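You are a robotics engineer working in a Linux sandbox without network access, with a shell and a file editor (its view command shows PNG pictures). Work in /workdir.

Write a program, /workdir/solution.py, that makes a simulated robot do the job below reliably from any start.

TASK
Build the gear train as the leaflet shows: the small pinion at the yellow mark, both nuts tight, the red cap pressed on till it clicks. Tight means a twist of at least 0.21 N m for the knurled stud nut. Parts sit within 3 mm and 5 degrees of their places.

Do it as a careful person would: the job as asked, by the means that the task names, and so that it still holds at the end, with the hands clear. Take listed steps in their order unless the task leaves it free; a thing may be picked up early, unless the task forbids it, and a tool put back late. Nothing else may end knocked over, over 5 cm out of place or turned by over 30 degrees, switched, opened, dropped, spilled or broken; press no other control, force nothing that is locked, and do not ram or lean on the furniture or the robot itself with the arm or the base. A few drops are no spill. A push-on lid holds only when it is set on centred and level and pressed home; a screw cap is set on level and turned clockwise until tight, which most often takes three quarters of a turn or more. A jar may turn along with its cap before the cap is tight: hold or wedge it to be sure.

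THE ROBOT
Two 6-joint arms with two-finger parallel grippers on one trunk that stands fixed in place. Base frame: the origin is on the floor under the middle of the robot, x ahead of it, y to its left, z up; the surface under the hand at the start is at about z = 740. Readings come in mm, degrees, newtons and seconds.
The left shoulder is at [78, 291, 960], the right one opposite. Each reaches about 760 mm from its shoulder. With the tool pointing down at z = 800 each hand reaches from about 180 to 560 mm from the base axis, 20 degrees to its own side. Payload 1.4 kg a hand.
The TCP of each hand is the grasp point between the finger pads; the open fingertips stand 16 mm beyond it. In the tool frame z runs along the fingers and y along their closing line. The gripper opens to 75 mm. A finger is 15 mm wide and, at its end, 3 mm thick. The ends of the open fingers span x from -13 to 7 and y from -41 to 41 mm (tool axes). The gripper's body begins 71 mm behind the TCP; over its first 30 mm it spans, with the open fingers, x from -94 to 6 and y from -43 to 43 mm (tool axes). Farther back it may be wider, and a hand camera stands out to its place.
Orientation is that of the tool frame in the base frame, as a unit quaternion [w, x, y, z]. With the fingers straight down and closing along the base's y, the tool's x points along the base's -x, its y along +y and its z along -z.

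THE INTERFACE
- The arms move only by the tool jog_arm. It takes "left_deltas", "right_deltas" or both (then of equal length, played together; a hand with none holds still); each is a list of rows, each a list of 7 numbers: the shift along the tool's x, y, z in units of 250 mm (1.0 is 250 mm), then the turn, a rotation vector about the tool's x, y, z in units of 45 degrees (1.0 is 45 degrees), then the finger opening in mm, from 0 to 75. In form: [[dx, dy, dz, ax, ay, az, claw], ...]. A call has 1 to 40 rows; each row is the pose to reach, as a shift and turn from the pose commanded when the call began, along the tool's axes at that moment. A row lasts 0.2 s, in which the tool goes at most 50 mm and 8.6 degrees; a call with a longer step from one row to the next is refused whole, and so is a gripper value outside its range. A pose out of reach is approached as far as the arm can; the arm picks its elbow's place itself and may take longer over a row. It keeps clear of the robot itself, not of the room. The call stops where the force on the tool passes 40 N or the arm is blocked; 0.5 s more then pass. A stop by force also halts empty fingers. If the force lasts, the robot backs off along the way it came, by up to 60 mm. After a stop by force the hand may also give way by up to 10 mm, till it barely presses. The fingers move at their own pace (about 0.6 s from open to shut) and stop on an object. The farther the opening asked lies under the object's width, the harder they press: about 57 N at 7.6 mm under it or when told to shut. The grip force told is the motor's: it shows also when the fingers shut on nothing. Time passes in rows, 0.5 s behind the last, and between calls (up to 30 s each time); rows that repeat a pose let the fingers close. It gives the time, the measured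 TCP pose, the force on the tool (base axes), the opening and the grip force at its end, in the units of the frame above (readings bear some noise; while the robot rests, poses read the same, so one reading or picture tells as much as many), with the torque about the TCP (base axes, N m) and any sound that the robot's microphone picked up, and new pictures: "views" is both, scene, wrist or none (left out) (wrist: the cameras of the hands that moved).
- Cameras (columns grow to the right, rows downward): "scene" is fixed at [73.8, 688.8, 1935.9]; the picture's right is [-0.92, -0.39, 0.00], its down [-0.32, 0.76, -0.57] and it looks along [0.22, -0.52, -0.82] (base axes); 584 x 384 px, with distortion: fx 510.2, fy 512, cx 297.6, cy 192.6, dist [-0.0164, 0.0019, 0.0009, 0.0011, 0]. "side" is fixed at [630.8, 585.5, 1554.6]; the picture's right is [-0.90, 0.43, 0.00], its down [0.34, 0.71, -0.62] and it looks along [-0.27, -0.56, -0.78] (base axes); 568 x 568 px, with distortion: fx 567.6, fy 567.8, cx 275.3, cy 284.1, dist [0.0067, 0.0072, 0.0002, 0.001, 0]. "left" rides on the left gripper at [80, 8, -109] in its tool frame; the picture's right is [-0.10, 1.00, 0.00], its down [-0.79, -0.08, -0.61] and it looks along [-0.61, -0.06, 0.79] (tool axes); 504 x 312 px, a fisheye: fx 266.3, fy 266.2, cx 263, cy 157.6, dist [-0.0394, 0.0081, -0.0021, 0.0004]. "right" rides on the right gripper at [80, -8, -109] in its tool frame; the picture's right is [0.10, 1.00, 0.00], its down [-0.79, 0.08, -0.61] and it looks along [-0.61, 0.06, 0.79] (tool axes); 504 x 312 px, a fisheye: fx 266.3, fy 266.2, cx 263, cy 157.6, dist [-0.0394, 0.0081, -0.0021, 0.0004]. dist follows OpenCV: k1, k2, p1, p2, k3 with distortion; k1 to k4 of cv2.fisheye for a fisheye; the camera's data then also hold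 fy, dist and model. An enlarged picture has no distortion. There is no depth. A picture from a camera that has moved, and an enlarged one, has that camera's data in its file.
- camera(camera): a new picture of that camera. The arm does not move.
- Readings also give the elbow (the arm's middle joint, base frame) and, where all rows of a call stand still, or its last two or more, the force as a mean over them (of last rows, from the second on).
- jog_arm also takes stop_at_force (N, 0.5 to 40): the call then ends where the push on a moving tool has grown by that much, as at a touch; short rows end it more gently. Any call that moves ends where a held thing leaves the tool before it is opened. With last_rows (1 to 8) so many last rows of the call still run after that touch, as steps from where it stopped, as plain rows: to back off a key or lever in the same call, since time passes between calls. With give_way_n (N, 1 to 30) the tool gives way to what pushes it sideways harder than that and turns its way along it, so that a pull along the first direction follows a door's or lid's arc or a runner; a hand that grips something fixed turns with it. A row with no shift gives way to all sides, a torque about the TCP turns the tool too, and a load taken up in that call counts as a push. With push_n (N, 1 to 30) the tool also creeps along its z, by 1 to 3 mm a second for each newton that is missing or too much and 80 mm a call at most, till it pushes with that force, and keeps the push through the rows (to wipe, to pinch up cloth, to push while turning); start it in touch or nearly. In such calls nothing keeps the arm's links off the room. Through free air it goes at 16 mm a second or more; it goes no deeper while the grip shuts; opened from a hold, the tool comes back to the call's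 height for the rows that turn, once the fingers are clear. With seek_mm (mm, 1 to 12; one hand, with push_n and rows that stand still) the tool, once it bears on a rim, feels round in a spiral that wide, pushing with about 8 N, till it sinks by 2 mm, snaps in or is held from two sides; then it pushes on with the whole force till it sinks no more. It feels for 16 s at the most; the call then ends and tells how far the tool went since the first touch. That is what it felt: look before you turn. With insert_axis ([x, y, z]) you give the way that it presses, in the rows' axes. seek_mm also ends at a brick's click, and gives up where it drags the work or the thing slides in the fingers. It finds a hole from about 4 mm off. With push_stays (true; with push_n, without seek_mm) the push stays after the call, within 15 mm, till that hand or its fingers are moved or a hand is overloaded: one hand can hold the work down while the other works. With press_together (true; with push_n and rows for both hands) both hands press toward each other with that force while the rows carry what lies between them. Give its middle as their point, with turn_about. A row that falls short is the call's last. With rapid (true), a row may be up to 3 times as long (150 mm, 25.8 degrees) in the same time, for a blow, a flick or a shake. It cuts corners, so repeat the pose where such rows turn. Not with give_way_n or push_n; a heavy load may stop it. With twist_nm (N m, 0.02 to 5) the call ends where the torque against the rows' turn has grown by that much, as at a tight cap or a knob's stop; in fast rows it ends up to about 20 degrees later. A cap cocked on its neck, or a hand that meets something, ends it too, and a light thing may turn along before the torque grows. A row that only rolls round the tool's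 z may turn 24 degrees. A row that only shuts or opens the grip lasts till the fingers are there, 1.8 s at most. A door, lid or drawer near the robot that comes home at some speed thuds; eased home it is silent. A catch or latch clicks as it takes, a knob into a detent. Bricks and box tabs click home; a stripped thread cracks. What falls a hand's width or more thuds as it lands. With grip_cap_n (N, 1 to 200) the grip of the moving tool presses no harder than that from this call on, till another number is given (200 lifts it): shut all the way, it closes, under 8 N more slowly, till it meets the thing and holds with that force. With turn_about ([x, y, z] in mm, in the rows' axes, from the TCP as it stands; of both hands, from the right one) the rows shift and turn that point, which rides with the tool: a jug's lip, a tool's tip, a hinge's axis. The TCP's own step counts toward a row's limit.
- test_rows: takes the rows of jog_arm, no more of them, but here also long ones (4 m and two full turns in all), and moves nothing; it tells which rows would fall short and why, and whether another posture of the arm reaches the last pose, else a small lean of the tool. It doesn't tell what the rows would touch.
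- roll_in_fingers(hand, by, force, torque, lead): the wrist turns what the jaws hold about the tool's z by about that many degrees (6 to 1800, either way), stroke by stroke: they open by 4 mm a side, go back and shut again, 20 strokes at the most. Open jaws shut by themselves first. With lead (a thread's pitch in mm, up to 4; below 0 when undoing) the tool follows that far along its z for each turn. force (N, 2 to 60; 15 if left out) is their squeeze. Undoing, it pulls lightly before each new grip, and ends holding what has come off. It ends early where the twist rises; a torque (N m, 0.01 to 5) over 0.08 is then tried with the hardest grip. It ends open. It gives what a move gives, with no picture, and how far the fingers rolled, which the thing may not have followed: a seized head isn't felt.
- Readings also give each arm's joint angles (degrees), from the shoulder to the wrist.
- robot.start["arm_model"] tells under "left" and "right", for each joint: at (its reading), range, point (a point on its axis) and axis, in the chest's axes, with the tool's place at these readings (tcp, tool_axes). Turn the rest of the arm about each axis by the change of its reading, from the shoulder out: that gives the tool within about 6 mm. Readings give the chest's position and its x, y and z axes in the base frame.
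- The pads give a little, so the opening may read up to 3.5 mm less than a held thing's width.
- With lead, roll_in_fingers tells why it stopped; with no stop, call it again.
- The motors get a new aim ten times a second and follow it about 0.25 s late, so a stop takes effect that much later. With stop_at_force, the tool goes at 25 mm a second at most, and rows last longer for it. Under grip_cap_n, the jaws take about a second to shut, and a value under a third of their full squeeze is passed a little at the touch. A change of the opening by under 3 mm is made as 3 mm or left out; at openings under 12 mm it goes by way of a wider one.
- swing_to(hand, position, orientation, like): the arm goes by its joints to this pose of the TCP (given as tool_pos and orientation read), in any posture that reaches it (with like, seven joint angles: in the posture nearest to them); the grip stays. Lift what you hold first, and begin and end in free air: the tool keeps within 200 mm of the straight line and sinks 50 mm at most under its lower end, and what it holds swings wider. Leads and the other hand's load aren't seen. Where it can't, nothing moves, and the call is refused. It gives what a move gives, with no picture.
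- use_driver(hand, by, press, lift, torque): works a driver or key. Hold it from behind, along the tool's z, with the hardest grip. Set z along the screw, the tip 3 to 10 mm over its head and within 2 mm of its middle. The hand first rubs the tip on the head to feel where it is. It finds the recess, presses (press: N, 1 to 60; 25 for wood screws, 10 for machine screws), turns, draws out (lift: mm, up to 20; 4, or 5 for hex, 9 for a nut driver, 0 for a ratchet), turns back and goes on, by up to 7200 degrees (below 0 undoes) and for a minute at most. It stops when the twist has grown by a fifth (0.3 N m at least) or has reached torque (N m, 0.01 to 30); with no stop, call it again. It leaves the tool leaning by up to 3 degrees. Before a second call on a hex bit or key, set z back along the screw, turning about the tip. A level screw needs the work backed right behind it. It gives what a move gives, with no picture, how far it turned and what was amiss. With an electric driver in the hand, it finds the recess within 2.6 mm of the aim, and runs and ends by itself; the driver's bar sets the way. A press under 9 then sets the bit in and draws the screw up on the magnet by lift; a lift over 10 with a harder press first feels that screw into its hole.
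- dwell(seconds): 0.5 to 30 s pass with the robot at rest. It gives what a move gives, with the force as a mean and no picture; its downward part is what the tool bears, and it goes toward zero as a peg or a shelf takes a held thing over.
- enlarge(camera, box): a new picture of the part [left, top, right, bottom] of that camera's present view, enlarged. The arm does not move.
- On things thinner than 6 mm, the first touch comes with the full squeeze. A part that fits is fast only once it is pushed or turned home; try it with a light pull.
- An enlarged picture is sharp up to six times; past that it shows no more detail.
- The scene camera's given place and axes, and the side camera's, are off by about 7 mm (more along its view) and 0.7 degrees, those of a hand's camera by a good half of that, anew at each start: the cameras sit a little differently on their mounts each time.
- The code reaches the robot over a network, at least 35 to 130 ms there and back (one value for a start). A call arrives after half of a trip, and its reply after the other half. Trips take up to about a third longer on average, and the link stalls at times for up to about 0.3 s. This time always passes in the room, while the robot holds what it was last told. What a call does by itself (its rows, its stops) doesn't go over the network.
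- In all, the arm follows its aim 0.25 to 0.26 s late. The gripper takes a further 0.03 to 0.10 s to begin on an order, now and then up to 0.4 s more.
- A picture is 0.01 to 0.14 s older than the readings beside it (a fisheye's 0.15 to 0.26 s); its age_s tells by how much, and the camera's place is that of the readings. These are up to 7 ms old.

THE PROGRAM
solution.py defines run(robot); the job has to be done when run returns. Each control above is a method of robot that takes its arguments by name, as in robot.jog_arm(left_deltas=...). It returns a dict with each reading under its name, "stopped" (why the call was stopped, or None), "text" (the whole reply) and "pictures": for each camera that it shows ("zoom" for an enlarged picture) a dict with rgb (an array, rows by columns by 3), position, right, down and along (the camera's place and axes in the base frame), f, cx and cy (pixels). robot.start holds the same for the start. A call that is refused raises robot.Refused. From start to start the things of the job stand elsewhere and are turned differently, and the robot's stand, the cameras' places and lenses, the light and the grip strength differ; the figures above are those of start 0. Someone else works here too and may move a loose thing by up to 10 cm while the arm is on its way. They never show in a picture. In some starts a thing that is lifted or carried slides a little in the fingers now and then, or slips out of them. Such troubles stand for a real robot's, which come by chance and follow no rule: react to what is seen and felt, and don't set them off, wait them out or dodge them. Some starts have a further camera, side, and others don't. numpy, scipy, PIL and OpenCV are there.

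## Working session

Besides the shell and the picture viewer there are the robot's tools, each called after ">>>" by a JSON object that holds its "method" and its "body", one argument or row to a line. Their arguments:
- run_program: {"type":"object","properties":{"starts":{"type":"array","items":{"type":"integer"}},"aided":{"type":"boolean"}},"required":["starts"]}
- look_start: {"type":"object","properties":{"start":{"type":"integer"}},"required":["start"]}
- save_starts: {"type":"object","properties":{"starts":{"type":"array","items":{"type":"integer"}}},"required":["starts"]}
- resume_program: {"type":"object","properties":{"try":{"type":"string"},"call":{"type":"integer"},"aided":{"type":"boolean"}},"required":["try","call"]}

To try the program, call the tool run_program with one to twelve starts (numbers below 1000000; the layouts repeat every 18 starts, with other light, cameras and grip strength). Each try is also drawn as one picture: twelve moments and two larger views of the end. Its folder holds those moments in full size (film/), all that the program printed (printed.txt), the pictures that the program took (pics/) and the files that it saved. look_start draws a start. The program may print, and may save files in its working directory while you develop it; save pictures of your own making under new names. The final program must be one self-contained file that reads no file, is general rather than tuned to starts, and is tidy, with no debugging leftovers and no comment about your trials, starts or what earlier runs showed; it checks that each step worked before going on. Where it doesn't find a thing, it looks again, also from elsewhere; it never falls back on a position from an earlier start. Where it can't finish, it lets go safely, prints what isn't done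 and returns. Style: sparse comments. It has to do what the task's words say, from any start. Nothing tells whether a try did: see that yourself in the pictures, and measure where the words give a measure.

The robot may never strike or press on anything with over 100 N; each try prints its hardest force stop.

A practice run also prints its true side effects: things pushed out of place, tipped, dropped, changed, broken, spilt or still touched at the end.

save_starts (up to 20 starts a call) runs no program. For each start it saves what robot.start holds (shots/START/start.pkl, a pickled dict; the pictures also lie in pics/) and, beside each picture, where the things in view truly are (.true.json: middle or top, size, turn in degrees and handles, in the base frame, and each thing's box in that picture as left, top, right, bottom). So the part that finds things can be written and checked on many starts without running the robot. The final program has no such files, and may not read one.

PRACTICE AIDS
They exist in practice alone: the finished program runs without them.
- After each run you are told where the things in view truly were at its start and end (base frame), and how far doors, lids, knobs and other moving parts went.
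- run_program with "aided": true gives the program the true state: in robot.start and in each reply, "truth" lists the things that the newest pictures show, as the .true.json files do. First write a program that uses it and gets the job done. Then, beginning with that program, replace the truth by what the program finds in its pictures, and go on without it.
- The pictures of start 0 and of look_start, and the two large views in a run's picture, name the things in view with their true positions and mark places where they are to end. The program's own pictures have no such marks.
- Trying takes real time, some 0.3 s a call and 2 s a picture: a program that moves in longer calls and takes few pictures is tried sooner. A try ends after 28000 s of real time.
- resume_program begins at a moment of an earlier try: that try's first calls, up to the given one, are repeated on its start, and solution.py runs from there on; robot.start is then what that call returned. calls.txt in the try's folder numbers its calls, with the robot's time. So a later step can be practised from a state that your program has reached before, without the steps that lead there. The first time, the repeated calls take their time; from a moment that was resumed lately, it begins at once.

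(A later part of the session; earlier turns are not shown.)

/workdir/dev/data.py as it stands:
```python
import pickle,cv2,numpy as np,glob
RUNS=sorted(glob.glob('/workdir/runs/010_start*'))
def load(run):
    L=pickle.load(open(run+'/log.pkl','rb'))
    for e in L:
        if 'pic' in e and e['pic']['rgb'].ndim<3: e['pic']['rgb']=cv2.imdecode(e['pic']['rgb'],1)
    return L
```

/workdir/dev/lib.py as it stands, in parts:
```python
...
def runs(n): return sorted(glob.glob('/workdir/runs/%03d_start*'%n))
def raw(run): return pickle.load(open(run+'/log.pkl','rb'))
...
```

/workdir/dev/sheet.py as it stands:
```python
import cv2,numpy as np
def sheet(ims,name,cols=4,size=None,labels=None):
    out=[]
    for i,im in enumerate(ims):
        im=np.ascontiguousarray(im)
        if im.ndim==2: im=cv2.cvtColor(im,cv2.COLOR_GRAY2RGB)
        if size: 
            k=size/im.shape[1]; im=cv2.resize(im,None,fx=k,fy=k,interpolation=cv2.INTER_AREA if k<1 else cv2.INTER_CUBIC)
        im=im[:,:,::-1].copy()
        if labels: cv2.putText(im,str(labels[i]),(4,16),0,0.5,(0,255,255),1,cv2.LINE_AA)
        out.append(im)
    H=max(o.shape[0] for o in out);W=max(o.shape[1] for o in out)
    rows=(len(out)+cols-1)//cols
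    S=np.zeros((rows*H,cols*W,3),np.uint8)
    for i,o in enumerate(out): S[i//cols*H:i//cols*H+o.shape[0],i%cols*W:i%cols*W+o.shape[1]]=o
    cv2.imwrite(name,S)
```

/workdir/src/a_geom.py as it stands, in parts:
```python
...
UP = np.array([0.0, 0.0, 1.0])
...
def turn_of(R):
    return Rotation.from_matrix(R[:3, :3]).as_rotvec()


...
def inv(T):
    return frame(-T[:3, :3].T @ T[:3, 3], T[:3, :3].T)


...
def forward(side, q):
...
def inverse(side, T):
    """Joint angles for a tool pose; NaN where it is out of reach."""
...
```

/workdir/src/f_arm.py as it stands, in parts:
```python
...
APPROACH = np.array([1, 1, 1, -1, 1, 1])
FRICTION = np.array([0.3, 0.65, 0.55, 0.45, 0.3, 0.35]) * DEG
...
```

```bash
cd /workdir && grep -n "PLAN tie bar" runs/016_start22/trace.txt; awk '/PLAN tie bar/{f=1} f' runs/016_start22/trace.txt | cut -c1-210 | head -120
```

```text
167:  408 c205 p80 PLAN tie bar 5.05 right [ -9.7   57.31  68.92  39.08  -9.45 -38.98] [ 36.44  36.01  91.6   40.71 -12.95 -55.77] 15.00
  408 c205 p80 PLAN tie bar 5.05 right [ -9.7   57.31  68.92  39.08  -9.45 -38.98] [ 36.44  36.01  91.6   40.71 -12.95 -55.77] 15.00
  415 c207 p81 loose tie bar 0.30 0.94 [-0.17 -1.04 -0.32] -0.32 [ 0.17  0.2  -0.36]
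  420 c209 p81 at grasp [-3.74 -2.37 -4.03] [-0.2 -0.6  1.2]
  422 c210 p81 gripped 28.00 30.80
  430 c212 p82 held tie bar 0.27 0.95 [-0.05  0.03 -1.29] [ 0.23 -0.02  0.1 ] 28.00
  430 c213 p83 plate 0.88 227 [-0.39  0.45  0.85] [0.09 0.03 0.04]
  430 c213 p83 off [ 1.83 -1.26 -2.62] [-0.43  0.48] -0.23 miss [1.81 1.31 2.63] [ 0.22  0.29 -0.   -0.44  0.17  0.34]
  434 c215 p84 held tie bar 0.28 0.93 [ 0.02 -0.02 -0.03] [ 0.07  0.03 -0.02] 28.00
  434 c216 p85 plate 0.87 223 [ 0.14 -0.06  0.45] [ 0.13 -0.02 -0.03]
  434 c216 p85 off [ 0.68 -1.43 -4.39] [-0.33  0.32] 0.03 miss [1.81 1.2  3.61] [ 0.23  0.11 -0.19 -0.28  0.21  0.34]
  437 c218 p86 held tie bar 0.29 0.93 [-0.02  0.    0.04] [-0.03 -0.03  0.01] 28.00
  437 c219 p87 plate 0.82 225 [-0.06 -0.71 -0.24] [ 0.13 -0.1  -0.06]
  437 c219 p87 off [ 0.28 -1.03 -1.49] [-0.18  0.57] -0.15 miss [1.56 1.03 1.33] [ 0.29  0.04 -0.26 -0.32  0.3   0.29]
  440 c221 p88 held tie bar 0.29 0.94 [ 0.02 -0.01 -0.  ] [ 0.11  0.   -0.05] 28.00
  440 c222 p89 plate 0.82 226 [ 0.43 -0.31 -0.08] [0.18 0.19 0.02]
  440 c222 p89 off [-0.89  0.16  1.31] [-0.02 -0.42] 0.24 miss [-0.63 -0.8  -1.1 ] [ 0.32  0.07 -0.16 -0.39  0.36  0.44]
  440 c222 p89    at [-0.89  0.16 30.31] [-0.02 -0.42] [ 0.2 -0.3 -1.9]
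  443 c223 p89    at [-1.13 -0.47 15.6 ] [-0.11 -0.15] [-0.5 -0.3 -1.1]
  445 c224 p89    at [-0.94 -0.5  -1.3 ] [-0.2   0.09] [-0.4 -0.2  2.5]
  446 c226 p90 held tie bar 0.18 0.76 [0.04 0.03 0.03] [-0.14  0.04  0.06] 28.00
  446 c227 p91 plate 0.84 498 [-0.49  0.72 -0.48] [-0.48 -0.15  0.11]
  446 c227 p91 SEATED tie bar [ 0.15  0.21 -0.55] [-0.23 -0.4  57.29]
  451 c230 p91 PLAN nut 2.55 left [-20.45  53.08  76.96  34.22   1.46  -1.55] [-40.54  40.45  81.58  42.14   1.63  -1.52] 15.00
  463 c233 p92 loose nut 0.24 0.89 [-0.14  0.76  0.29] 0.29 [ 0.01 -0.16  0.27]
  465 c234 p92 at grasp [-2.77  0.31 -2.56] [-0.5 -0.1  0.7]
  468 c235 p92 gripped 27.20 16.10
  474 c237 p93 held nut 0.20 0.96 [-2.76  0.19 -3.59] [-0.26 -0.58  0.07] 27.20
  474 c238 p94 plate 0.81 361 [0.11 0.02 0.2 ] [-0.1   0.01  0.09]
  474 c238 p94 off [-0.39 -1.09  3.  ] [0.1  0.32] -0.06 miss [0.86 0.36 0.89] [ 0.2   0.71 -0.01 -0.29  0.38  0.27]
  477 c240 p95 held nut 0.20 0.95 [ 0.05  0.05 -0.07] [-0.13  0.03  0.03] 27.20
  477 c241 p96 plate 0.85 322 [-0.37 -0.01 -0.21] [ 0.19  0.26 -0.09]
  477 c241 p96 off [-0.65 -0.03 -0.13] [0.16 0.3 ] 0.00 miss [-0.56 -0.67  0.38] [ 0.22  0.65  0.06 -0.27  0.31  0.26]
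  478 c242 p96    nut down 15 [-0.27  0.1  14.68] spin 0.0 tq [0.03, 0.0, -0.02] f [ 0.3 -0.7 -0.4] j7lag 0.33 27.20 16.10
  480 c243 p96    nut down 12 [-0.18 -0.79 13.19] spin 0.2 tq [0.02, 0.01, -0.01] f [-1.1 -0.3  0.8] j7lag 0.39 27.20 15.80
  480 c244 p96    nut down 9 [0.64 0.55 9.39] spin 0.1 tq [0.02, 0.04, 0.03] f [-1.   0.5  1.3] j7lag 0.37 27.20 16.60
  482 c245 p96    nut down 6 [0.44 0.63 9.29] spin 0.1 tq [0.03, -0.02, 0.0] f [-0.4  1.   4.1] j7lag 0.40 27.20 15.90
  483 c246 p96    nut down 3 [0.45 0.53 9.09] spin 0.1 tq [0.05, 0.01, 0.01] f [ 0.1 -0.4  5.8] j7lag 0.39 27.20 15.60
  486 c247 p96    nut stroke 0 [ 0.31 -0.1   8.65] spin -44.6 tq [0.03, -0.02, 0.03] f [-2.   1.6  3. ] j7lag 0.57 27.20 17.30
  494 c251 p96    nut regrip [-0.2  -0.46  6.69] spin 44.6 tq [0.05, -0.01, -0.03] f [-0.5  0.6  0.8] j7lag -0.29 27.40 7.30
  496 c252 p96    nut stroke 1 [-0.52 -0.5   6.06] spin 0.5 tq [0.09, -0.01, 0.06] f [ 0.5 -0.3  3.2] j7lag 0.68 27.40 7.20
  499 c253 p96    nut stroke 1 [-1.15 -0.56  5.62] spin -44.3 tq [0.02, -0.02, 0.06] f [-2.3  1.3  2.1] j7lag 0.96 27.40 7.60
  507 c257 p96    nut regrip [-0.4  -0.82  3.08] spin 44.9 tq [0.06, 0.03, 0.01] f [0.4 0.4 1. ] j7lag 0.04 27.20 15.40
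  509 c258 p96    nut stroke 2 [-0.51 -0.94  2.36] spin 0.3 tq [0.11, -0.03, 0.02] f [-1.2 -0.6  3.4] j7lag 0.50 27.20 15.30
  512 c259 p96    nut stroke 2 [-1.42 -0.48  2.33] spin -44.6 tq [-0.02, -0.05, 0.05] f [-2.4  1.4  1.8] j7lag 0.72 27.20 15.10
  520 c263 p96    nut regrip [-1.04  0.76 -1.13] spin 44.7 tq [0.0, -0.01, -0.03] f [ 0.3 -1.1  0.9] j7lag -0.05 27.20 15.70
  522 c264 p96    nut stroke 3 [-0.22 -0.43 -1.74] spin 0.5 tq [0.1, 0.03, 0.02] f [ 1.6 -1.7  4.1] j7lag 0.64 26.90 14.80
  524 c265 p96    nut stroke 3 [-0.75 -0.73 -2.36] spin -44.3 tq [-0.01, -0.03, 0.06] f [-3.8  0.5  2.9] j7lag 0.95 26.90 14.40
  532 c269 p96    nut regrip [-0.91  6.66 -4.64] spin 44.1 tq [0.02, 0.0, 0.02] f [-2.   0.   0.3] j7lag -0.31 26.90 11.70
  535 c270 p96    nut stroke 4 [ 4.2   5.84 -4.92] spin 0.4 tq [0.03, -0.01, 0.04] f [ 0.5 -0.5  5.9] j7lag 0.61 26.90 11.60
  537 c271 p96    nut stroke 4 [ 6.07  1.41 -5.84] spin -44.1 tq [0.05, -0.01, 0.05] f [-2.8  2.9  3.1] j7lag 0.79 26.90 12.10
  546 c275 p96    nut regrip [ -2.65  21.52 -10.85] spin 43.2 tq [-0.09, 0.09, -0.05] f [-3.7 -0.2  0.5] j7lag -0.48 25.80 13.70
  548 c276 p96    nut stroke 5 [ 12.98  18.05 -12.17] spin 0.1 tq [-0.01, -0.19, 0.03] f [-3.8  3.   6. ] j7lag 0.34 25.80 14.00
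  550 c277 p96    nut stroke 5 [ 18.62   5.47 -12.7 ] spin -43.7 tq [-0.04, -0.04, 0.05] f [-2.7  3.8  3.6] j7lag 0.65 25.80 13.40
  558 c281 p96    nut regrip [ -3.06  25.68 -17.05] spin 43.1 tq [-0.06, 0.01, -0.09] f [-4.2  0.9  0.3] j7lag -0.32 25.20 13.90
  561 c282 p96    nut stroke 6 [ 15.13  21.48 -17.68] spin 0.2 tq [-0.06, -0.26, 0.03] f [-3.5  1.6  6.4] j7lag 0.65 25.20 12.90
  563 c283 p96    nut stroke 6 [ 22.96   6.74 -18.4 ] spin -43.6 tq [-0.17, -0.24, 0.02] f [-2.7  5.2  4.8] j7lag 0.59 25.20 12.60
  572 c287 p96    nut regrip [ -3.51  29.55 -22.85] spin 42.7 tq [-0.12, 0.0, -0.05] f [-4.8  0.9  1.6] j7lag -0.42 24.90 9.40
  574 c288 p96    nut stroke 7 [ 16.54  24.19 -24.79] spin 0.2 tq [-0.13, -0.23, 0.03] f [-2.8  1.8  7.3] j7lag 0.49 24.90 10.00
  576 c289 p96    nut stroke 7 [ 25.27   7.81 -26.07] spin -43.2 tq [-0.06, -0.14, 0.05] f [-1.8  4.9  4.3] j7lag 0.79 24.90 10.00
  585 c293 p96    nut regrip [ -3.57  35.16 -30.64] spin 42.3 tq [-0.15, -0.11, -0.06] f [-4.9 -0.5  1.6] j7lag -0.54 24.10 11.20
  588 c294 p96    nut stroke 8 [ 20.1   28.79 -32.55] spin 0.3 tq [-0.2, -0.28, 0.05] f [-2.9  2.4  6. ] j7lag 0.74 24.10 12.20
  590 c295 p96    nut stroke 8 [ 30.23   8.84 -34.45] spin -43.1 tq [-0.25, -0.13, 0.04] f [-3.4  6.5  4.4] j7lag 0.64 24.40 13.00
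  599 c299 p96    nut regrip [ -3.13  38.99 -35.89] spin 41.9 tq [-0.1, -0.18, -0.04] f [-7.9  1.   1.9] j7lag -0.70 23.00 14.50
  601 c300 p96    nut stroke 9 [ 22.15  32.09 -37.72] spin -0.0 tq [-0.14, -0.26, 0.07] f [-4.3  3.9  4.9] j7lag 0.39 23.20 14.20
  604 c301 p96    nut stroke 9 [ 34.6   10.56 -39.33] spin -42.4 tq [-0.14, -0.1, 0.09] f [-3.6  7.5  3.9] j7lag 1.21 23.20 15.50
  612 c305 p96    nut regrip [ -3.23  42.45 -39.66] spin 41.8 tq [-0.16, -0.32, -0.09] f [-7.2  1.6  4.7] j7lag -0.57 22.70 8.30
  614 c306 p96    nut stroke 10 [ 25.    35.5  -40.43] spin -0.1 tq [-0.17, -0.37, 0.04] f [-4.8  4.5  5.7] j7lag 0.40 22.70 8.20
  617 c307 p96    nut stroke 10 [ 37.6   11.15 -42.47] spin -42.6 tq [-0.24, 0.06, 0.08] f [-1.5  8.2  2.2] j7lag 0.85 23.00 9.00
  626 c311 p96    nut regrip [ -3.67  44.57 -42.48] spin 41.8 tq [-0.14, -0.38, -0.08] f [-7.7  0.5  4. ] j7lag -0.45 21.80 11.20
  628 c312 p96    nut stroke 11 [ 27.    37.9  -42.53] spin -0.2 tq [-0.17, -0.53, 0.04] f [-5.1  3.7  7.4] j7lag 0.44 21.80 12.00
  630 c313 p96    nut stroke 11 [ 41.03  12.27 -44.07] spin -42.5 tq [-0.35, -0.04, 0.04] f [-2.9  9.4  4.8] j7lag 0.92 21.80 12.30
  639 c317 p96    nut regrip [ -4.    45.18 -43.39] spin 41.7 tq [-0.24, -0.35, -0.06] f [-8.1  2.7  4. ] j7lag -0.50 22.10 9.30
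  642 c318 p96    nut stroke 12 [ 26.99  38.19 -43.25] spin -0.1 tq [-0.39, -0.54, 0.09] f [-7.   4.8  6.9] j7lag 0.46 22.40 9.40
  644 c319 p96    nut stroke 12 [ 40.21  12.64 -45.82] spin -42.6 tq [-0.39, -0.2, 0.08] f [-4.7  9.1  3.5] j7lag 0.65 22.40 9.40
  653 c323 p96    nut regrip [ -3.2   47.41 -45.75] spin 41.5 tq [-0.11, -0.49, 0.03] f [-11.4   0.2   4.8] j7lag -0.61 21.60 10.80
  656 c324 p96    nut stroke 13 [ 28.58  39.68 -45.4 ] spin -0.1 tq [-0.36, -0.52, 0.04] f [-5.9  4.6  8.3] j7lag 0.45 21.60 10.70
  658 c325 p96    nut stroke 13 [ 42.39  12.42 -47.84] spin -42.9 tq [-0.27, -0.23, 0.03] f [-3.2  8.5  3. ] j7lag 0.38 21.60 11.50
  670 c329 p96    nut regrip [ -7.46  44.9  -44.4 ] spin 41.2 tq [-0.31, -0.25, -0.24] f [-11.    0.5   5.2] j7lag -0.93 28.60 4.90
  673 c330 p96    nut stroke 14 [ 25.92  36.57 -44.97] spin -0.1 tq [-0.3, -0.44, 0.07] f [-5.5  4.9  7.3] j7lag 0.54 22.10 16.10
  675 c331 p96    nut stroke 14 [ 39.94  12.04 -45.87] spin -42.2 tq [-0.09, -0.32, 0.21] f [-3.4  8.   4.4] j7lag 1.37 22.10 15.90
  685 c335 p96    nut regrip [ -3.62  46.68 -44.97] spin 41.7 tq [-0.26, -0.41, -0.05] f [-9.2  1.5  4.3] j7lag -0.51 22.10 11.50
  687 c336 p96    nut stroke 15 [ 28.13  38.81 -44.99] spin -0.1 tq [-0.33, -0.64, 0.03] f [-6.4  4.1  9. ] j7lag 0.55 22.10 12.00
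  690 c337 p96    nut stroke 15 [ 41.52  12.32 -47.29] spin -42.5 tq [-0.23, -0.02, 0.08] f [-2.7  7.6  2.3] j7lag 0.71 22.10 12.40
  698 c341 p96    nut regrip [ -3.54  46.67 -45.46] spin 41.5 tq [-0.19, -0.48, -0.04] f [-10.3   1.5   4.2] j7lag -0.64 21.60 11.70
  701 c342 p96    nut stroke 16 [ 27.86  39.5  -45.31] spin -0.2 tq [-0.36, -0.53, 0.07] f [-5.1  4.  10.2] j7lag 0.43 21.60 12.40
  703 c343 p96    nut stroke 16 [ 42.4   12.83 -47.66] spin -42.8 tq [-0.51, -0.26, 0.01] f [-4.2 10.7  4.5] j7lag 0.39 21.60 12.70
  712 c347 p96    nut regrip [ -3.64  45.05 -43.87] spin 41.6 tq [-0.25, -0.49, -0.02] f [-9.8  2.3  5.3] j7lag -0.66 22.10 16.40
  715 c348 p96    nut stroke 17 [ 28.18  37.51 -43.58] spin -0.3 tq [-0.34, -0.63, 0.01] f [-5.4  4.4  9.5] j7lag 0.29 22.10 16.10
  717 c349 p96    nut stroke 17 [ 41.39  11.43 -45.56] spin -43.2 tq [-0.46, -0.27, 0.01] f [-4.3 10.   3.3] j7lag 0.13 22.10 16.30
  726 c353 p96    nut regrip [ -3.4   45.7  -44.55] spin 41.8 tq [-0.07, -0.41, -0.09] f [-9.5  1.7  3.8] j7lag -0.42 21.60 11.80
  728 c354 p96    nut stroke 18 [ 27.47  38.53 -44.42] spin 0.0 tq [-0.35, -0.46, 0.08] f [-6.1  3.4  8.3] j7lag 0.63 21.60 12.40
  731 c355 p96    nut stroke 18 [ 42.05  12.07 -45.84] spin -42.7 tq [-0.35, -0.28, 0.03] f [-3.4  8.5  3.9] j7lag 0.59 21.60 13.60
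  740 c359 p96    nut regrip [ -3.74  43.57 -42.38] spin 41.7 tq [-0.17, -0.46, -0.1] f [-8.7 -0.1  5.8] j7lag -0.63 22.40 9.70
  742 c360 p96    nut stroke 19 [ 26.12  36.58 -42.16] spin -0.2 tq [-0.27, -0.56, 0.03] f [-4.5  3.9  6.5] j7lag 0.39 22.40 10.70
  744 c361 p96    nut stroke 19 [ 39.18  11.35 -44.66] spin -42.8 tq [-0.17, -0.06, 0.08] f [-2.7  7.9  2.3] j7lag 0.42 22.40 10.50
  754 c365 p96    nut regrip [ -3.61  43.11 -42.09] spin 41.8 tq [-0.16, -0.29, -0.1] f [-9.2  2.1  4.4] j7lag -0.59 22.10 12.00
  756 c366 p96    nut stroke 20 [ 26.23  36.27 -41.87] spin -0.1 tq [-0.23, -0.45, 0.06] f [-6.2  4.6  6.6] j7lag 0.47 22.10 11.80
  759 c367 p96    nut stroke 20 [ 39.3   10.9  -43.64] spin -42.9 tq [-0.44, -0.18, 0.03] f [-2.7  8.8  4.2] j7lag 0.39 22.10 11.60
  767 c371 p96    nut regrip [ -4.1   43.74 -42.49] spin 41.7 tq [-0.09, -0.44, -0.04] f [-8.5  0.2  4.6] j7lag -0.61 21.80 9.30
  770 c372 p96    nut stroke 21 [ 26.25  37.25 -42.56] spin 0.2 tq [-0.37, -0.46, 0.09] f [-5.7  5.9  6.2] j7lag 0.73 22.10 9.70
  772 c373 p96    nut stroke 21 [ 39.93  11.43 -44.72] spin -43.1 tq [-0.42, -0.22, -0.03] f [-3.8  9.1  4.2] j7lag 0.19 22.10 10.40
  782 c377 p96    nut regrip [ -3.9   43.26 -42.28] spin 41.8 tq [-0.09, -0.47, -0.01] f [-7.8  0.9  5.2] j7lag -0.57 22.40 8.10
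  784 c378 p96    nut stroke 22 [ 25.78  36.3  -42.49] spin 0.0 tq [-0.46, -0.51, 0.08] f [-4.9  4.8  9.2] j7lag 0.59 22.40 9.30
  786 c379 p96    nut stroke 22 [ 38.82  11.39 -44.45] spin -42.6 tq [-0.36, 0.04, 0.06] f [-3.2  8.6  4. ] j7lag 0.74 22.40 9.90
  795 c383 p96    nut regrip [ -3.72  45.23 -43.96] spin 41.7 tq [-0.23, -0.37, -0.06] f [-8.3  0.1  4. ] j7lag -0.49 21.60 16.40
  798 c384 p96    nut stroke 23 [ 27.89  38.21 -43.89] spin -0.4 tq [-0.19, -0.49, -0.02] f [-7.2  5.2  7. ] j7lag 0.28 21.60 15.90
  800 c385 p96    nut stroke 23 [ 41.77  11.28 -45.55] spin -42.9 tq [-0.41, -0.21, 0.04] f [-3.5  9.7  4. ] j7lag 0.35 21.60 16.20
  810 c389 p96    nut regrip [ -4.    46.63 -45.47] spin 41.6 tq [-0.22, -0.43, -0.06] f [-7.9  0.2  4.5] j7lag -0.58 21.80 12.50
  812 c390 p96    nut stroke 24 [ 28.27  39.11 -44.97] spin -0.1 tq [-0.4, -0.58, 0.03] f [-4.8  3.7  8. ] j7lag 0.54 21.80 12.90
  814 c391 p96    nut stroke 24 [ 42.1   12.57 -47.47] spin -42.7 tq [-0.6, -0.15, 0.04] f [-2.8 10.1  4.4] j7lag 0.51 21.80 13.30
  823 c395 p96    nut regrip [ -3.36  46.98 -46.15] spin 41.4 tq [-0.1, -0.47, -0.08] f [-8.3  0.9  4.5] j7lag -0.74 21.60 9.20
  826 c396 p96    nut stroke 25 [ 28.15  39.25 -46.32] spin -0.2 tq [-0.23, -0.45, 0.03] f [-5.3  4.2  6.3] j7lag 0.34 21.60 9.40
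  828 c397 p96    nut stroke 25 [ 42.49  12.09 -48.85] spin -42.5 tq [-0.51, -0.27, 0.02] f [-3.9  9.6  5.2] j7lag 0.69 21.60 10.00
  839 c401 p96    nut regrip [ -4.22  45.57 -45.38] spin 41.5 tq [-0.21, -0.55, -0.02] f [-10.4   2.8   4.7] j7lag -0.70 21.60 13.30
  841 c402 p96    nut stroke 26 [ 28.13  38.33 -44.6 ] spin -0.2 tq [-0.34, -0.67, 0.04] f [-6.3  3.5  8.3] j7lag 0.37 21.60 14.30
  844 c403 p96    nut stroke 26 [ 41.9   12.01 -46.88] spin -42.6 tq [-0.25, 0.04, 0.1] f [-1.3  8.8  3.3] j7lag 0.56 21.60 15.00
  852 c407 p96    nut regrip [ -3.65  46.16 -45.35] spin 41.6 tq [-0.17, -0.5, -0.06] f [-9.7  1.   3.9] j7lag -0.52 21.60 15.00
  855 c408 p96    nut stroke 27 [ 28.77  38.98 -44.74] spin 0.2 tq [-0.3, -0.57, 0.09] f [-5.5  3.9  7.1] j7lag 0.88 21.60 15.90
  858 c409 p96    nut stroke 27 [ 40.57  13.79 -47.77] spin -41.0 tq [-0.33, 0.11, 0.28] f [-2.4  8.6  4.1] j7lag 2.04 22.10 12.10
  858 c409 p96 Traceback (most recent call last):
```

```bash
cd /workdir && awk '/PLAN nut/{f=1} f' runs/016_start19/trace.txt | cut -c1-260 | head -60; awk '/PLAN brass/{f=1} f' runs/016_start35/trace.txt | cut -c1-200
```

```text
  472 c257 p103 PLAN nut 2.51 left [-10.77  34.15 112.75  21.31  -2.59  -0.31] [-39.75  29.14 100.44  38.52  -2.39  -0.32] 15.00
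  483 c260 p104 loose nut 0.24 0.88 [-0.67 -0.37 -0.95] -0.95 [-0.23 -0.13  0.24]
  488 c262 p104 at grasp [-0.28  1.4  -0.64] [0.3 0.  0.2]
  491 c263 p104 gripped 26.90 15.90
  497 c265 p105 held nut 0.22 0.96 [-1.85 -0.05 -1.37] [-0.16 -0.12  0.04] 26.90
  497 c266 p106 plate 0.83 307 [-0.02 -0.45 -0.16] [0.14 0.27 0.08]
  497 c266 p106 off [-0.02 -0.06  0.74] [-0.13 -0.16] 0.02 miss [ 0.99 -0.32  0.85] [ 0.28  0.56  0.24 -0.34  0.35  0.46]
  499 c267 p106    nut down 15 [-1.18  0.39 14.48] spin 0.0 tq [0.04, 0.03, 0.03] f [-0.1 -0.4 -0.1] j7lag 0.48 26.90 16.80
  500 c268 p106    nut down 12 [-0.69  0.42 12.  ] spin 0.0 tq [0.02, 0.03, 0.02] f [-0.9 -1.3 -0.3] j7lag 0.47 26.90 15.90
  501 c269 p106    nut down 9 [-0.39 -0.12  9.16] spin -0.0 tq [-0.03, 0.06, -0.01] f [-0.6 -0.6  1.6] j7lag 0.47 26.90 16.30
  502 c270 p106    nut down 6 [-0.38 -0.11  9.06] spin -0.0 tq [-0.06, -0.03, -0.02] f [-0.9  0.7  3. ] j7lag 0.47 26.90 16.80
  502 c271 p106    nut down 3 [-0.34  0.02  8.96] spin -0.0 tq [0.01, -0.07, 0.02] f [-2.2 -0.3  4.5] j7lag 0.44 26.90 16.20
  505 c272 p106    nut stroke 0 [0.03 0.19 8.87] spin -44.6 tq [-0.07, 0.07, 0.04] f [-2.5  2.2  4.1] j7lag 0.77 26.90 16.20
  513 c276 p106    nut regrip [ 0.92 -0.51  5.8 ] spin 44.8 tq [-0.01, -0.01, -0.02] f [-0.6  1.7  0.1] j7lag 0.00 26.90 16.50
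  515 c277 p106    nut stroke 1 [ 0.9  -0.63  5.48] spin 0.1 tq [0.03, 0.03, 0.02] f [-0.8 -1.1  4.4] j7lag 0.48 26.90 15.70
  518 c278 p106    nut stroke 1 [ 1.09 -1.02  4.91] spin -44.6 tq [-0.05, 0.09, 0.02] f [-0.9 -0.1  3. ] j7lag 0.86 26.90 16.00
  526 c282 p106    nut regrip [ 1.48 -0.84  2.88] spin 44.7 tq [0.03, -0.01, -0.01] f [ 0.  -0.3 -0.1] j7lag -0.01 26.90 11.20
  528 c283 p106    nut stroke 2 [ 1.88 -0.72  2.57] spin 0.2 tq [0.03, 0.02, 0.07] f [ 0.  -1.4  5.2] j7lag 0.60 26.90 11.40
  531 c284 p106    nut stroke 2 [ 1.56 -2.31  2.14] spin -44.8 tq [0.02, -0.01, 0.03] f [-1.6 -0.4  3.7] j7lag 0.78 26.90 10.90
  539 c288 p106    nut regrip [ 0.73 -1.28 -0.43] spin 44.8 tq [-0.07, -0.02, 0.02] f [-1.   1.   0.2] j7lag 0.08 26.90 11.40
  541 c289 p106    nut stroke 3 [ 0.79 -0.57 -1.11] spin 0.1 tq [-0.04, -0.03, 0.06] f [-1.2 -0.5  6.2] j7lag 0.55 26.90 11.10
  543 c290 p106    nut stroke 3 [ 1.02 -1.08 -1.48] spin -45.0 tq [0.03, -0.11, 0.06] f [-3.   0.5  2.6] j7lag 0.52 26.90 11.80
  552 c294 p106    nut regrip [ 0.97 -0.46 -3.31] spin 44.7 tq [-0.01, 0.02, -0.03] f [-1.3 -0.2 -0.8] j7lag -0.12 26.90 15.80
  554 c295 p106    nut stroke 4 [ 0.98 -0.58 -3.6 ] spin 0.1 tq [-0.02, 0.08, 0.04] f [ 0.1 -1.   5.5] j7lag 0.48 26.90 15.70
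  556 c296 p106    nut stroke 4 [ 1.1  -1.31 -4.26] spin -44.7 tq [-0.03, -0.09, 0.04] f [-3.1  0.5  3.2] j7lag 0.84 26.90 15.70
  564 c300 p106    nut regrip [-6.12 -4.76 -5.64] spin 44.1 tq [-0.19, 0.01, 0.02] f [-3.4  1.4  0.9] j7lag -0.16 26.90 16.00
  566 c301 p106    nut stroke 5 [-7.22  1.13 -6.12] spin 0.1 tq [0.0, -0.03, 0.03] f [-0.4  0.3  5.6] j7lag 0.57 26.50 15.60
  569 c302 p106    nut stroke 5 [-3.65  5.51 -6.37] spin -44.5 tq [-0.03, 0.03, 0.03] f [-1.4  2.2  3.7] j7lag 0.50 26.50 15.50
  577 c306 p106    nut regrip [-7.46 -5.34 -5.94] spin 44.1 tq [-0.14, 0.01, 0.0] f [-1.9  0.7  1.8] j7lag -0.23 26.50 15.30
  579 c307 p106    nut stroke 6 [-9.17  1.73 -6.87] spin -0.0 tq [-0.03, -0.09, 0.05] f [-3.7  0.9  6.8] j7lag 0.42 26.50 15.30
  581 c308 p106    nut stroke 6 [-4.78  6.35 -7.08] spin -44.2 tq [-0.03, 0.04, 0.04] f [-2.4  2.5  5. ] j7lag 0.84 26.50 15.40
  589 c312 p106    nut regrip [-16.93 -10.71 -11.53] spin 43.0 tq [-0.05, 0.02, -0.05] f [-3.7  0.1  1.1] j7lag -0.60 25.50 13.00
  591 c313 p106    nut stroke 7 [-19.63   3.86 -12.74] spin 0.1 tq [-0.12, -0.15, 0.01] f [-2.2  1.   7.5] j7lag 0.61 25.50 13.10
  594 c314 p106    nut stroke 7 [-11.13  13.89 -13.75] spin -44.1 tq [-0.1, -0.05, 0.03] f [-3.3  3.4  5.8] j7lag 0.34 25.80 13.70
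  596 c316 p106   reply left None ["left hand out of reach, approached as far as the arm can: row 1 (row 1: the arm can't take that pose from this posture; short by 0.0 mm and 3.0 degrees)"]
  596 c316 p106 Traceback (most recent call last):
  File "solution.py", line 1351, in run
    try: _run(robot)
         ~~~~^^^^^^^
  File "solution.py", line 1333, in run
    if name == 'nut': screw_test(b, arm, part, S, held); ok = True
                      ~~~~~~~~~~^^^^^^^^^^^^^^^^^^^^^^^
  File "solution.py", line 1304, in screw_test
    arm.lower([tool(z, at)] * 2); arm.grip(38)
                                  ~~~~~~~~^^^^
  File "solution.py", line 769, in grip
    self.follow([inverse(self.side, self.command)] * 3, [claw] * 3, **options)
    ~~~~~~~~~~~^^^^^^^^^^^^^^^^^^^^^^^^^^^^^^^^^^^^^^^^^^^^^^^^^^^^^^^^^^^^^^^
  File "solution.py", line 704, in follow
    raise Setback(self.reply["stopped"] or "a pose was out of reach")
<run_path>.Setback: a pose was out of reach

  389 c206 p81 PLAN brass gear 0.66 right [ -1.09  12.59 145.01   8.77  -5.19 -20.95] [ 35.75  37.24  93.87  34.85  -5.44 -20.8 ] 15.00
  398 c209 p82 loose brass gear 0.27 0.92 [-0.1   1.04 -0.  ] -0.00 [ 0.03  0.01 -0.39]
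  403 c211 p82 at grasp [-2.41  0.26 -0.2 ] [-0.8  0.7  0.6]
  405 c212 p82 gripped 29.40 40.80
  411 c214 p83 held brass gear 0.24 0.92 [-0.77  0.19 -1.49] [-0.04 -0.65  0.23] 29.40
  411 c215 p84 plate 0.79 270 [0.21 1.17 0.28] [ 0.26  0.17 -0.02]
  411 c215 p84 off [ 1.33  4.66 -6.1 ] [-0.19 -0.75] -0.15 miss [5.15 1.49 6.55] [ 0.28 -0.12  0.01 -0.6   0.37  0.31]
  414 c217 p85 held brass gear 0.25 0.90 [-0.02 -0.04  0.09] [0.03 0.01 0.02] 29.40
  414 c218 p86 plate 0.67 256 [-0.58  1.06  0.01] [-0.43  0.29  0.05]
  414 c218 p86 off [-0.17  4.12 -4.82] [-0.26 -0.2 ] 0.08 miss [3.58 1.08 3.52] [ 0.28 -0.31 -0.19 -0.61  0.4   0.38]
  418 c220 p87 held brass gear 0.25 0.93 [-0.01 -0.01 -0.01] [ 0.03 -0.03  0.  ] 29.40
  418 c221 p88 plate 0.74 254 [ 0.34 -0.57  0.22] [-0.01 -0.27 -0.01]
  418 c221 p88 off [ 0.5   0.23 -1.06] [-0.12 -0.11] -0.06 miss [0.86 0.3  0.64] [ 0.27 -0.24 -0.4  -0.44  0.36  0.34]
  418 c221 p88    at [ 0.5   0.23 53.04] [-0.12 -0.11] [-0.6  0.1 -2.3]
  421 c222 p88    at [ 0.84  0.79 24.11] [-0.02 -0.43] [-0.9 -0.3  2.6]
  421 c222 p88 WRIGGLE brass gear 15 3.50
  427 c223 p88    at [ 0.23 -2.18 24.22] [0.43 0.55] [1.1 0.4 4.6]
  427 c223 p88 WRIGGLE brass gear 15 6.00
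  433 c224 p88    at [-0.22 -3.34 23.51] [0.17 0.44] [ 0.2 -1.   1.7]
  434 c226 p89 held brass gear 0.24 0.92 [ 1.67 -0.13 -0.81] [-0.07  1.16 -1.92] 28.80
  434 c227 p90 plate 0.59 306 [ 0.09  0.34 -0.97] [ 0.16 -0.32  0.01]
  434 c227 p90 SEATED brass gear [ 1.5  -0.52 25.25] [ 1.05  0.43 57.28]
```

```bash
cd /workdir && cat > dev/t30.py <<'E'
from lib import *
L=raw('runs/016_start19');M=[e for e in L if e['kind']=='move']
for e in M[-10:]: print(e['time'],np.degrees(inverse(1,e['command'])),np.degrees(e['q']),e['claw'],e['opening'],e['extra'])
print()
L=raw('runs/016_start22');M=[e for e in L if e['kind']=='move']
for e in M[-14:]: print(e['time'],np.degrees(inverse(1,e['command'])-e['q']),np.degrees(e['q']),e['force'],e['torque'])
E
python dev/t30.py; tail -5 runs/016_start19/calls.txt | cut -c1-300; head -5 runs/016_start19/calls.txt | cut -c1-200
```

```text
579.0 [-39.56  31.03 101.61  36.28  -2.14  -0.01] [-39.78  29.96 101.    39.49  -2.28  -0.43] 0 26.5 []
581.4 [-39.07  32.19  99.69  41.27   8.44  44.49] [-39.18  30.42 100.14  42.57   6.82  43.66] 0 26.5 []
582.3 [-39.07  31.72  99.22  42.21   8.44  44.5 ] [-39.13  30.51  99.98  42.78   6.83  43.88] 0 26.5 []
583.5 [-39.07  31.72  99.22  42.21   8.44  44.5 ] [-39.07  30.77  99.96  42.62   7.79  44.45] 38 37.7 []
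587.1 [-39.99  31.96  98.81  42.69 -12.58 -44.45] [-40.38  31.24  99.83  45.21  -9.8  -43.4 ] 38 37.7 []
589.0 [-39.99  31.96  98.81  42.69 -12.58 -44.45] [-40.66  31.36  99.72  44.33  -9.29 -43.85] 0 25.5 []
591.4 [-39.56  31.61 102.13  35.18  -2.15  -0.01] [-40.03  30.34 101.81  40.43  -2.75  -0.62] 0 25.5 []
593.8 [-39.08  32.78 100.23  40.13   8.43  44.49] [-38.69  31.27 100.42  43.43   6.09  44.15] 0 25.8 []
594.8 [-39.07  32.37  99.87  40.9    8.43  44.49] [-38.7   31.27 100.39  43.46   6.09  44.13] 0 25.8 []
596.2 [-39.07  32.37  99.87  40.9    8.43  44.49] [-38.61  31.18 100.5   43.45   5.98  44.23] 38 37.7 ["left hand out of reach, approached as far as the arm can: row 1 (row 1: the arm can't take that pose from this posture; short by 0.0 mm and 3.0 degrees)"]

825.8 [  0.16   1.17   0.13 -11.29   0.44   0.34] [-40.35  45.13  85.09  44.82   2.03  -1.61] [-5.3  4.2  6.3] [-0.23, -0.45, 0.03]
828.2 [-1.44  1.34 -0.83 -6.75  5.13  0.69] [-38.65  46.27  83.39  46.22   7.48  42.29] [-3.9  9.6  5.2] [-0.51, -0.27, 0.02]
829.2 [-1.45  1.12 -1.01 -6.36  5.13  0.68] [-38.64  46.23  83.4   46.24   7.48  42.3 ] [-4.5  9.6  3.4] [-0.34, -0.24, 0.01]
830.6 [ 0.02  1.05 -0.58 -1.07  1.08  0.14] [-40.12  46.31  82.98  40.95  11.53  42.84] [-1.7  1.8 -0.1] [0.04, -0.01, 0.03]
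834.3 [ 1.79  1.49 -0.85 -5.84 -6.43 -1.71] [-42.15  45.41  84.1   44.67  -1.49 -43.68] [-9.1  0.2  6.3] [-0.15, -0.46, -0.27]
838.9 [ 1.81  1.29 -0.46 -7.3  -5.21 -0.7 ] [-42.17  45.62  83.71  46.14  -2.71 -44.7 ] [-10.4   2.8   4.7] [-0.21, -0.55, -0.02]
841.3 [  0.32   1.41  -0.02 -11.06   0.93   0.37] [-40.51  44.81  85.2   44.73   1.54  -1.64] [-6.3  3.5  8.3] [-0.34, -0.67, 0.04]
843.8 [-1.43  1.52 -1.07 -6.47  5.    0.56] [-38.67  45.91  83.51  46.23   7.61  42.42] [-1.3  8.8  3.3] [-0.25, 0.04, 0.1]
844.8 [-1.47  1.25 -1.24 -6.04  4.88  0.52] [-38.62  45.91  83.5   46.26   7.72  42.46] [-3.4  8.2  1.8] [-0.39, -0.22, 0.04]
846.0 [ 0.05  0.49  0.17 -1.6   1.22  0.2 ] [-40.15  46.67  82.09  41.82  11.39  42.78] [-0.9  0.   0.9] [0.04, -0.03, 0.01]
849.6 [ 2.03  1.24 -0.95 -5.32 -6.08 -1.38] [-42.38  45.47  84.06  44.49  -1.84 -44.01] [-10.   -0.6   4.6] [-0.09, -0.37, -0.24]
852.5 [ 1.87  0.96 -0.36 -7.4  -5.03 -0.52] [-42.22  45.74  83.48  46.57  -2.89 -44.87] [-9.7  1.   3.9] [-0.17, -0.5, -0.06]
854.9 [  0.37   1.     0.61 -11.87   1.22   0.88] [-40.56  45.22  84.56  45.54   1.25  -2.15] [-5.5  3.9  7.1] [-0.3, -0.57, 0.09]
857.9 [-1.61  1.5  -1.19 -6.26  4.25  2.04] [-38.48  45.95  83.65  45.99   8.36  40.94] [-2.4  8.6  4.1] [-0.33, 0.11, 0.28]
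312 589.0 s jog_arm
313 591.4 s jog_arm
314 593.8 s jog_arm
315 594.8 s jog_arm
316 596.2 s jog_arm
1 0.1 s enlarge
2 0.2 s enlarge
3 1.7 s jog_arm
4 2.5 s swing_to
5 7.5 s jog_arm
```

View /workdir/runs/016_start22/film.png

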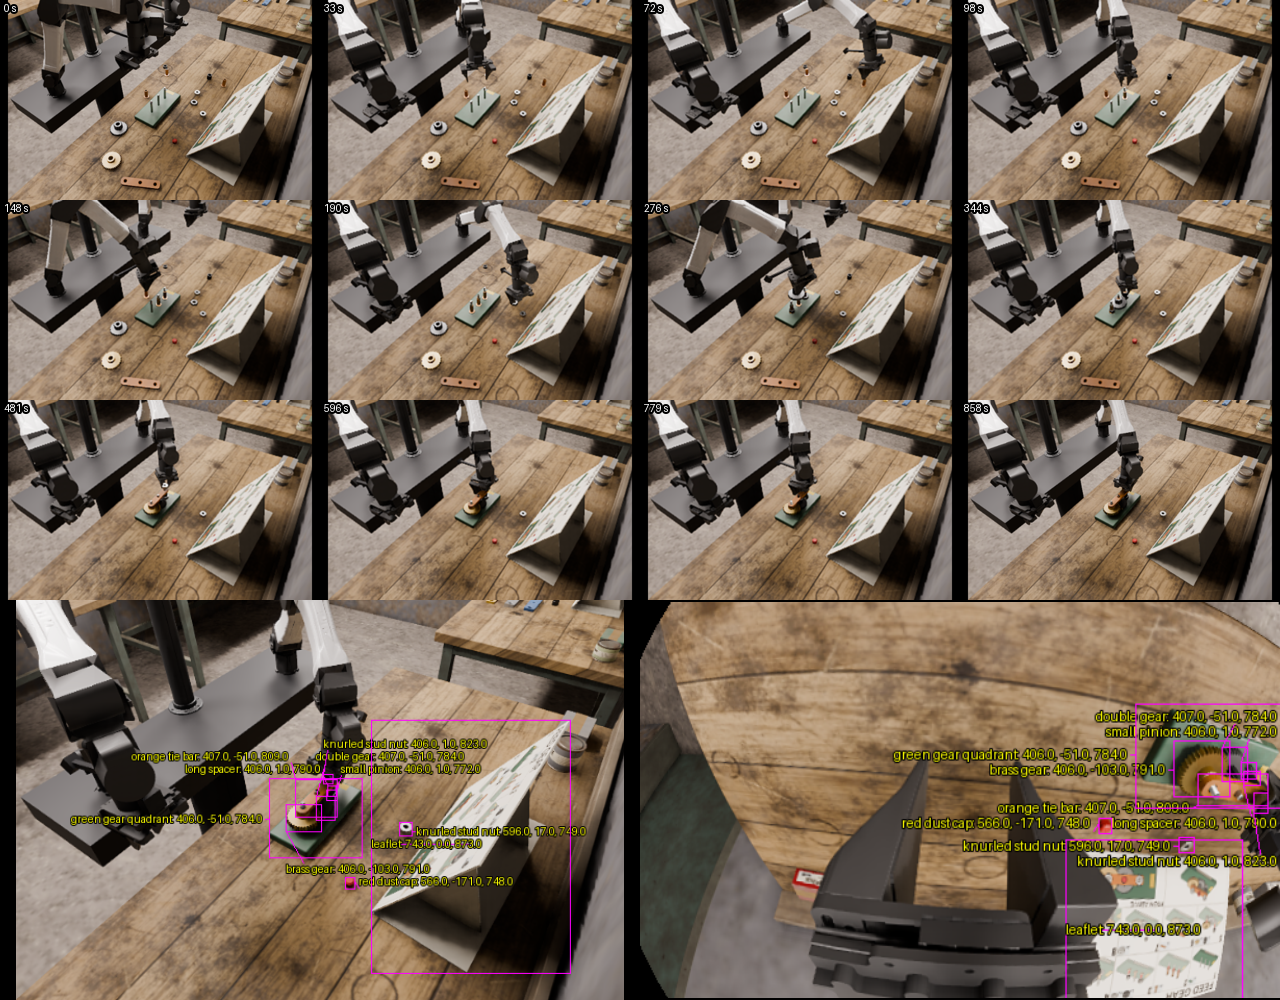

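```bash
cd /workdir && cat > dev/t31.py <<'E'
from lib import *
def jac(side,q):
    T=forward(side,q);J=[]
    for e in np.eye(6)*1e-5:
        U=forward(side,q+e);J.append(np.r_[(U-T)[:3,3]/1000,turn_of(U@inv(T))]/1e-5)
    return np.array(J).T
X=[];Y=[]
for r in ['runs/016_start22','runs/016_start19']:
  x=[];y=[]
  for e in raw(r):
    if e['kind']=='move' and e['arm']=='left' and not e['stopped']:
        d=inverse(1,e['command'])-e['q'];tau=-jac(1,e['q']).T@np.r_[e['force'],e['torque']]
        if np.isfinite(d).all(): x.append(d);y.append(tau)
  x=np.array(x);y=np.array(y)
  for j in range(6):
    A=np.c_[x[:,j],np.ones(len(x))];k=np.linalg.lstsq(A,y[:,j],rcond=None)[0];k2=np.linalg.lstsq(np.c_[y[:,j],np.ones(len(x))],x[:,j],rcond=None)[0];print(r,j,k,1/k2[0],(y[:,j]-A@k).std(),y[:,j].std())
E
python dev/t31.py
```

```text
runs/016_start22 0 [87.33 -0.17] 91.3916000059146 0.29673755988658174 1.4080631253282636
runs/016_start22 1 [44.54 -0.2 ] 277.24564581420964 0.8018401168712872 0.8752133940415381
runs/016_start22 2 [68.12 -0.16] 111.18101497093281 0.5196303781750042 0.8349657957959138
runs/016_start22 3 [ 8.38 -0.31] 13.986987493595807 0.418491357662237 0.6608541647479964
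runs/016_start22 4 [ 8.66 -0.06] 9.087031424447883 0.1036687576699127 0.47808957802991087
runs/016_start22 5 [ 9.3  -0.01] 11.064606617318374 0.04477032067159445 0.11218478607573934
runs/016_start19 0 [29.28  0.02] 228.61951744817173 0.2508321091728826 0.26861965191774656
runs/016_start19 1 [39.61 -0.11] 174.0184276836101 0.6150727162034363 0.6998503536106604
runs/016_start19 2 [47.44 -0.05] 93.1230457765071 0.4125567543062003 0.5890245691207909
runs/016_start19 3 [ 4.49 -0.19] 83.27370118900878 0.3070697589234739 0.31569364114859505
runs/016_start19 4 [ 5.18 -0.06] 19.176215513418317 0.10280042608311717 0.12034287674069827
runs/016_start19 5 [ 7.03 -0.  ] 18.362866491806688 0.049645077868785574 0.06320698995782903
```

```bash
cd /workdir && cat > dev/t32.py <<'E'
from lib import *
K=np.array([80,80,80,10,10,10.])
def lev(side,q): return np.array([forward(side,q+e)[:3,3]-forward(side,q)[:3,3] for e in np.eye(6)*1e-4])*10
D={}
for r in runs(13)+runs(14)+runs(15)+runs(16):
    try: L=raw(r)
    except Exception: continue
    last=None
    for e in L:
        if e['kind']=='move': last=e
        if e['kind']=='zoom' and last is not None:
            for n,T,m in e['fits']:
                if m.get('what') in('held','loose') and (m['what']=='loose' or T[2,3]>825):
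                    side=1 if last['arm']=='left' else -1;d=inverse(side,last['command'])-last['q']-APPROACH*FRICTION
                    a=(lev(side,last['q'])@UP/K)[1:4]
                    D.setdefault(n if m['what']=='held' else 'none',[]).append(np.r_[a@d[1:4]/(a@a),np.degrees(d)])
for n,v in D.items(): v=np.array(v);print('%-13s'%n,len(v),np.median(v,0),v.std(0))
E
python dev/t32.py; grep -h " held " runs/01[3-6]*/trace.txt | awk '{$1="";$2="";$3="";print}' | python -c "
import sys,re
for l in sys.stdin:
    m=re.findall(r'\[([^\]]*)\]',l)
    if len(m)==2:
        a=[float(x) for x in m[0].split()];b=[float(x) for x in m[1].split()]
        if max(map(abs,a))>4 or max(map(abs,b[:2]))>2.5: print(l.strip())
"
```

```text
none          111 [ 0.16 -0.07  0.   -0.36  0.27  0.06 -0.04] [0.98 0.12 0.22 0.26 0.21 0.16 0.16]
bush          147 [ 0.44 -0.04  0.01 -0.52  0.21  0.08 -0.01] [0.38 0.1  0.16 0.27 0.22 0.14 0.12]
pinion        36 [ 0.47 -0.04 -0.04 -0.39  0.18  0.09 -0.  ] [0.36 0.1  0.21 0.27 0.19 0.22 0.14]
short spacer  20 [ 0.2  -0.07 -0.01 -0.33  0.19  0.02 -0.  ] [0.42 0.1  0.3  0.38 0.18 0.19 0.17]
double gear   10 [ 4.09 -0.07 -1.13 -1.2  -0.09 -0.02  0.03] [0.5  0.08 0.09 0.23 0.25 0.1  0.11]
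long spacer   20 [ 0.82 -0.03 -0.11 -0.45  0.2   0.08  0.01] [0.41 0.16 0.24 0.3  0.2  0.19 0.17]
brass gear    14 [ 3.73 -0.05 -1.07 -0.94  0.13  0.   -0.05] [1.11 0.1  0.38 0.31 0.34 0.12 0.12]
tie bar       8 [ 3.29  0.06 -1.07 -0.42  0.29 -0.04 -0.03] [1.27 0.1  0.49 0.28 0.24 0.11 0.16]
nut           3 [ 0.61 -0.06 -0.06 -0.42  0.14 -0.05 -0.1 ] [0.22 0.07 0.08 0.12 0.07 0.05 0.13]
held pinion 0.20 0.98 [-3.47 0.08 -4.26] [-0.04 -0.19 0.16] 34.60
held pinion 0.12 0.88 [ 0.2 -0.01 -0.48] [ 0.34 2.98 -0.24] 34.60
held pinion 0.13 0.78 [ 0.47 0. -0.55] [ 0.25 3.62 -0.25] 34.50
held bush 0.24 0.98 [-4.4 0.08 -4.54] [-0.4 -0.77 0.15] 15.60
held bush 0.22 0.95 [-3.08 0.15 -5.61] [-0.43 -0.5 0.15] 15.60
held long spacer 0.17 0.93 [ 0.8 -0.01 -0.69] [-0.02 2.66 0.01] 24.10
held bush 0.21 0.98 [-5.46 0.09 -6.01] [-0.14 -0.84 0.05] 15.60
```

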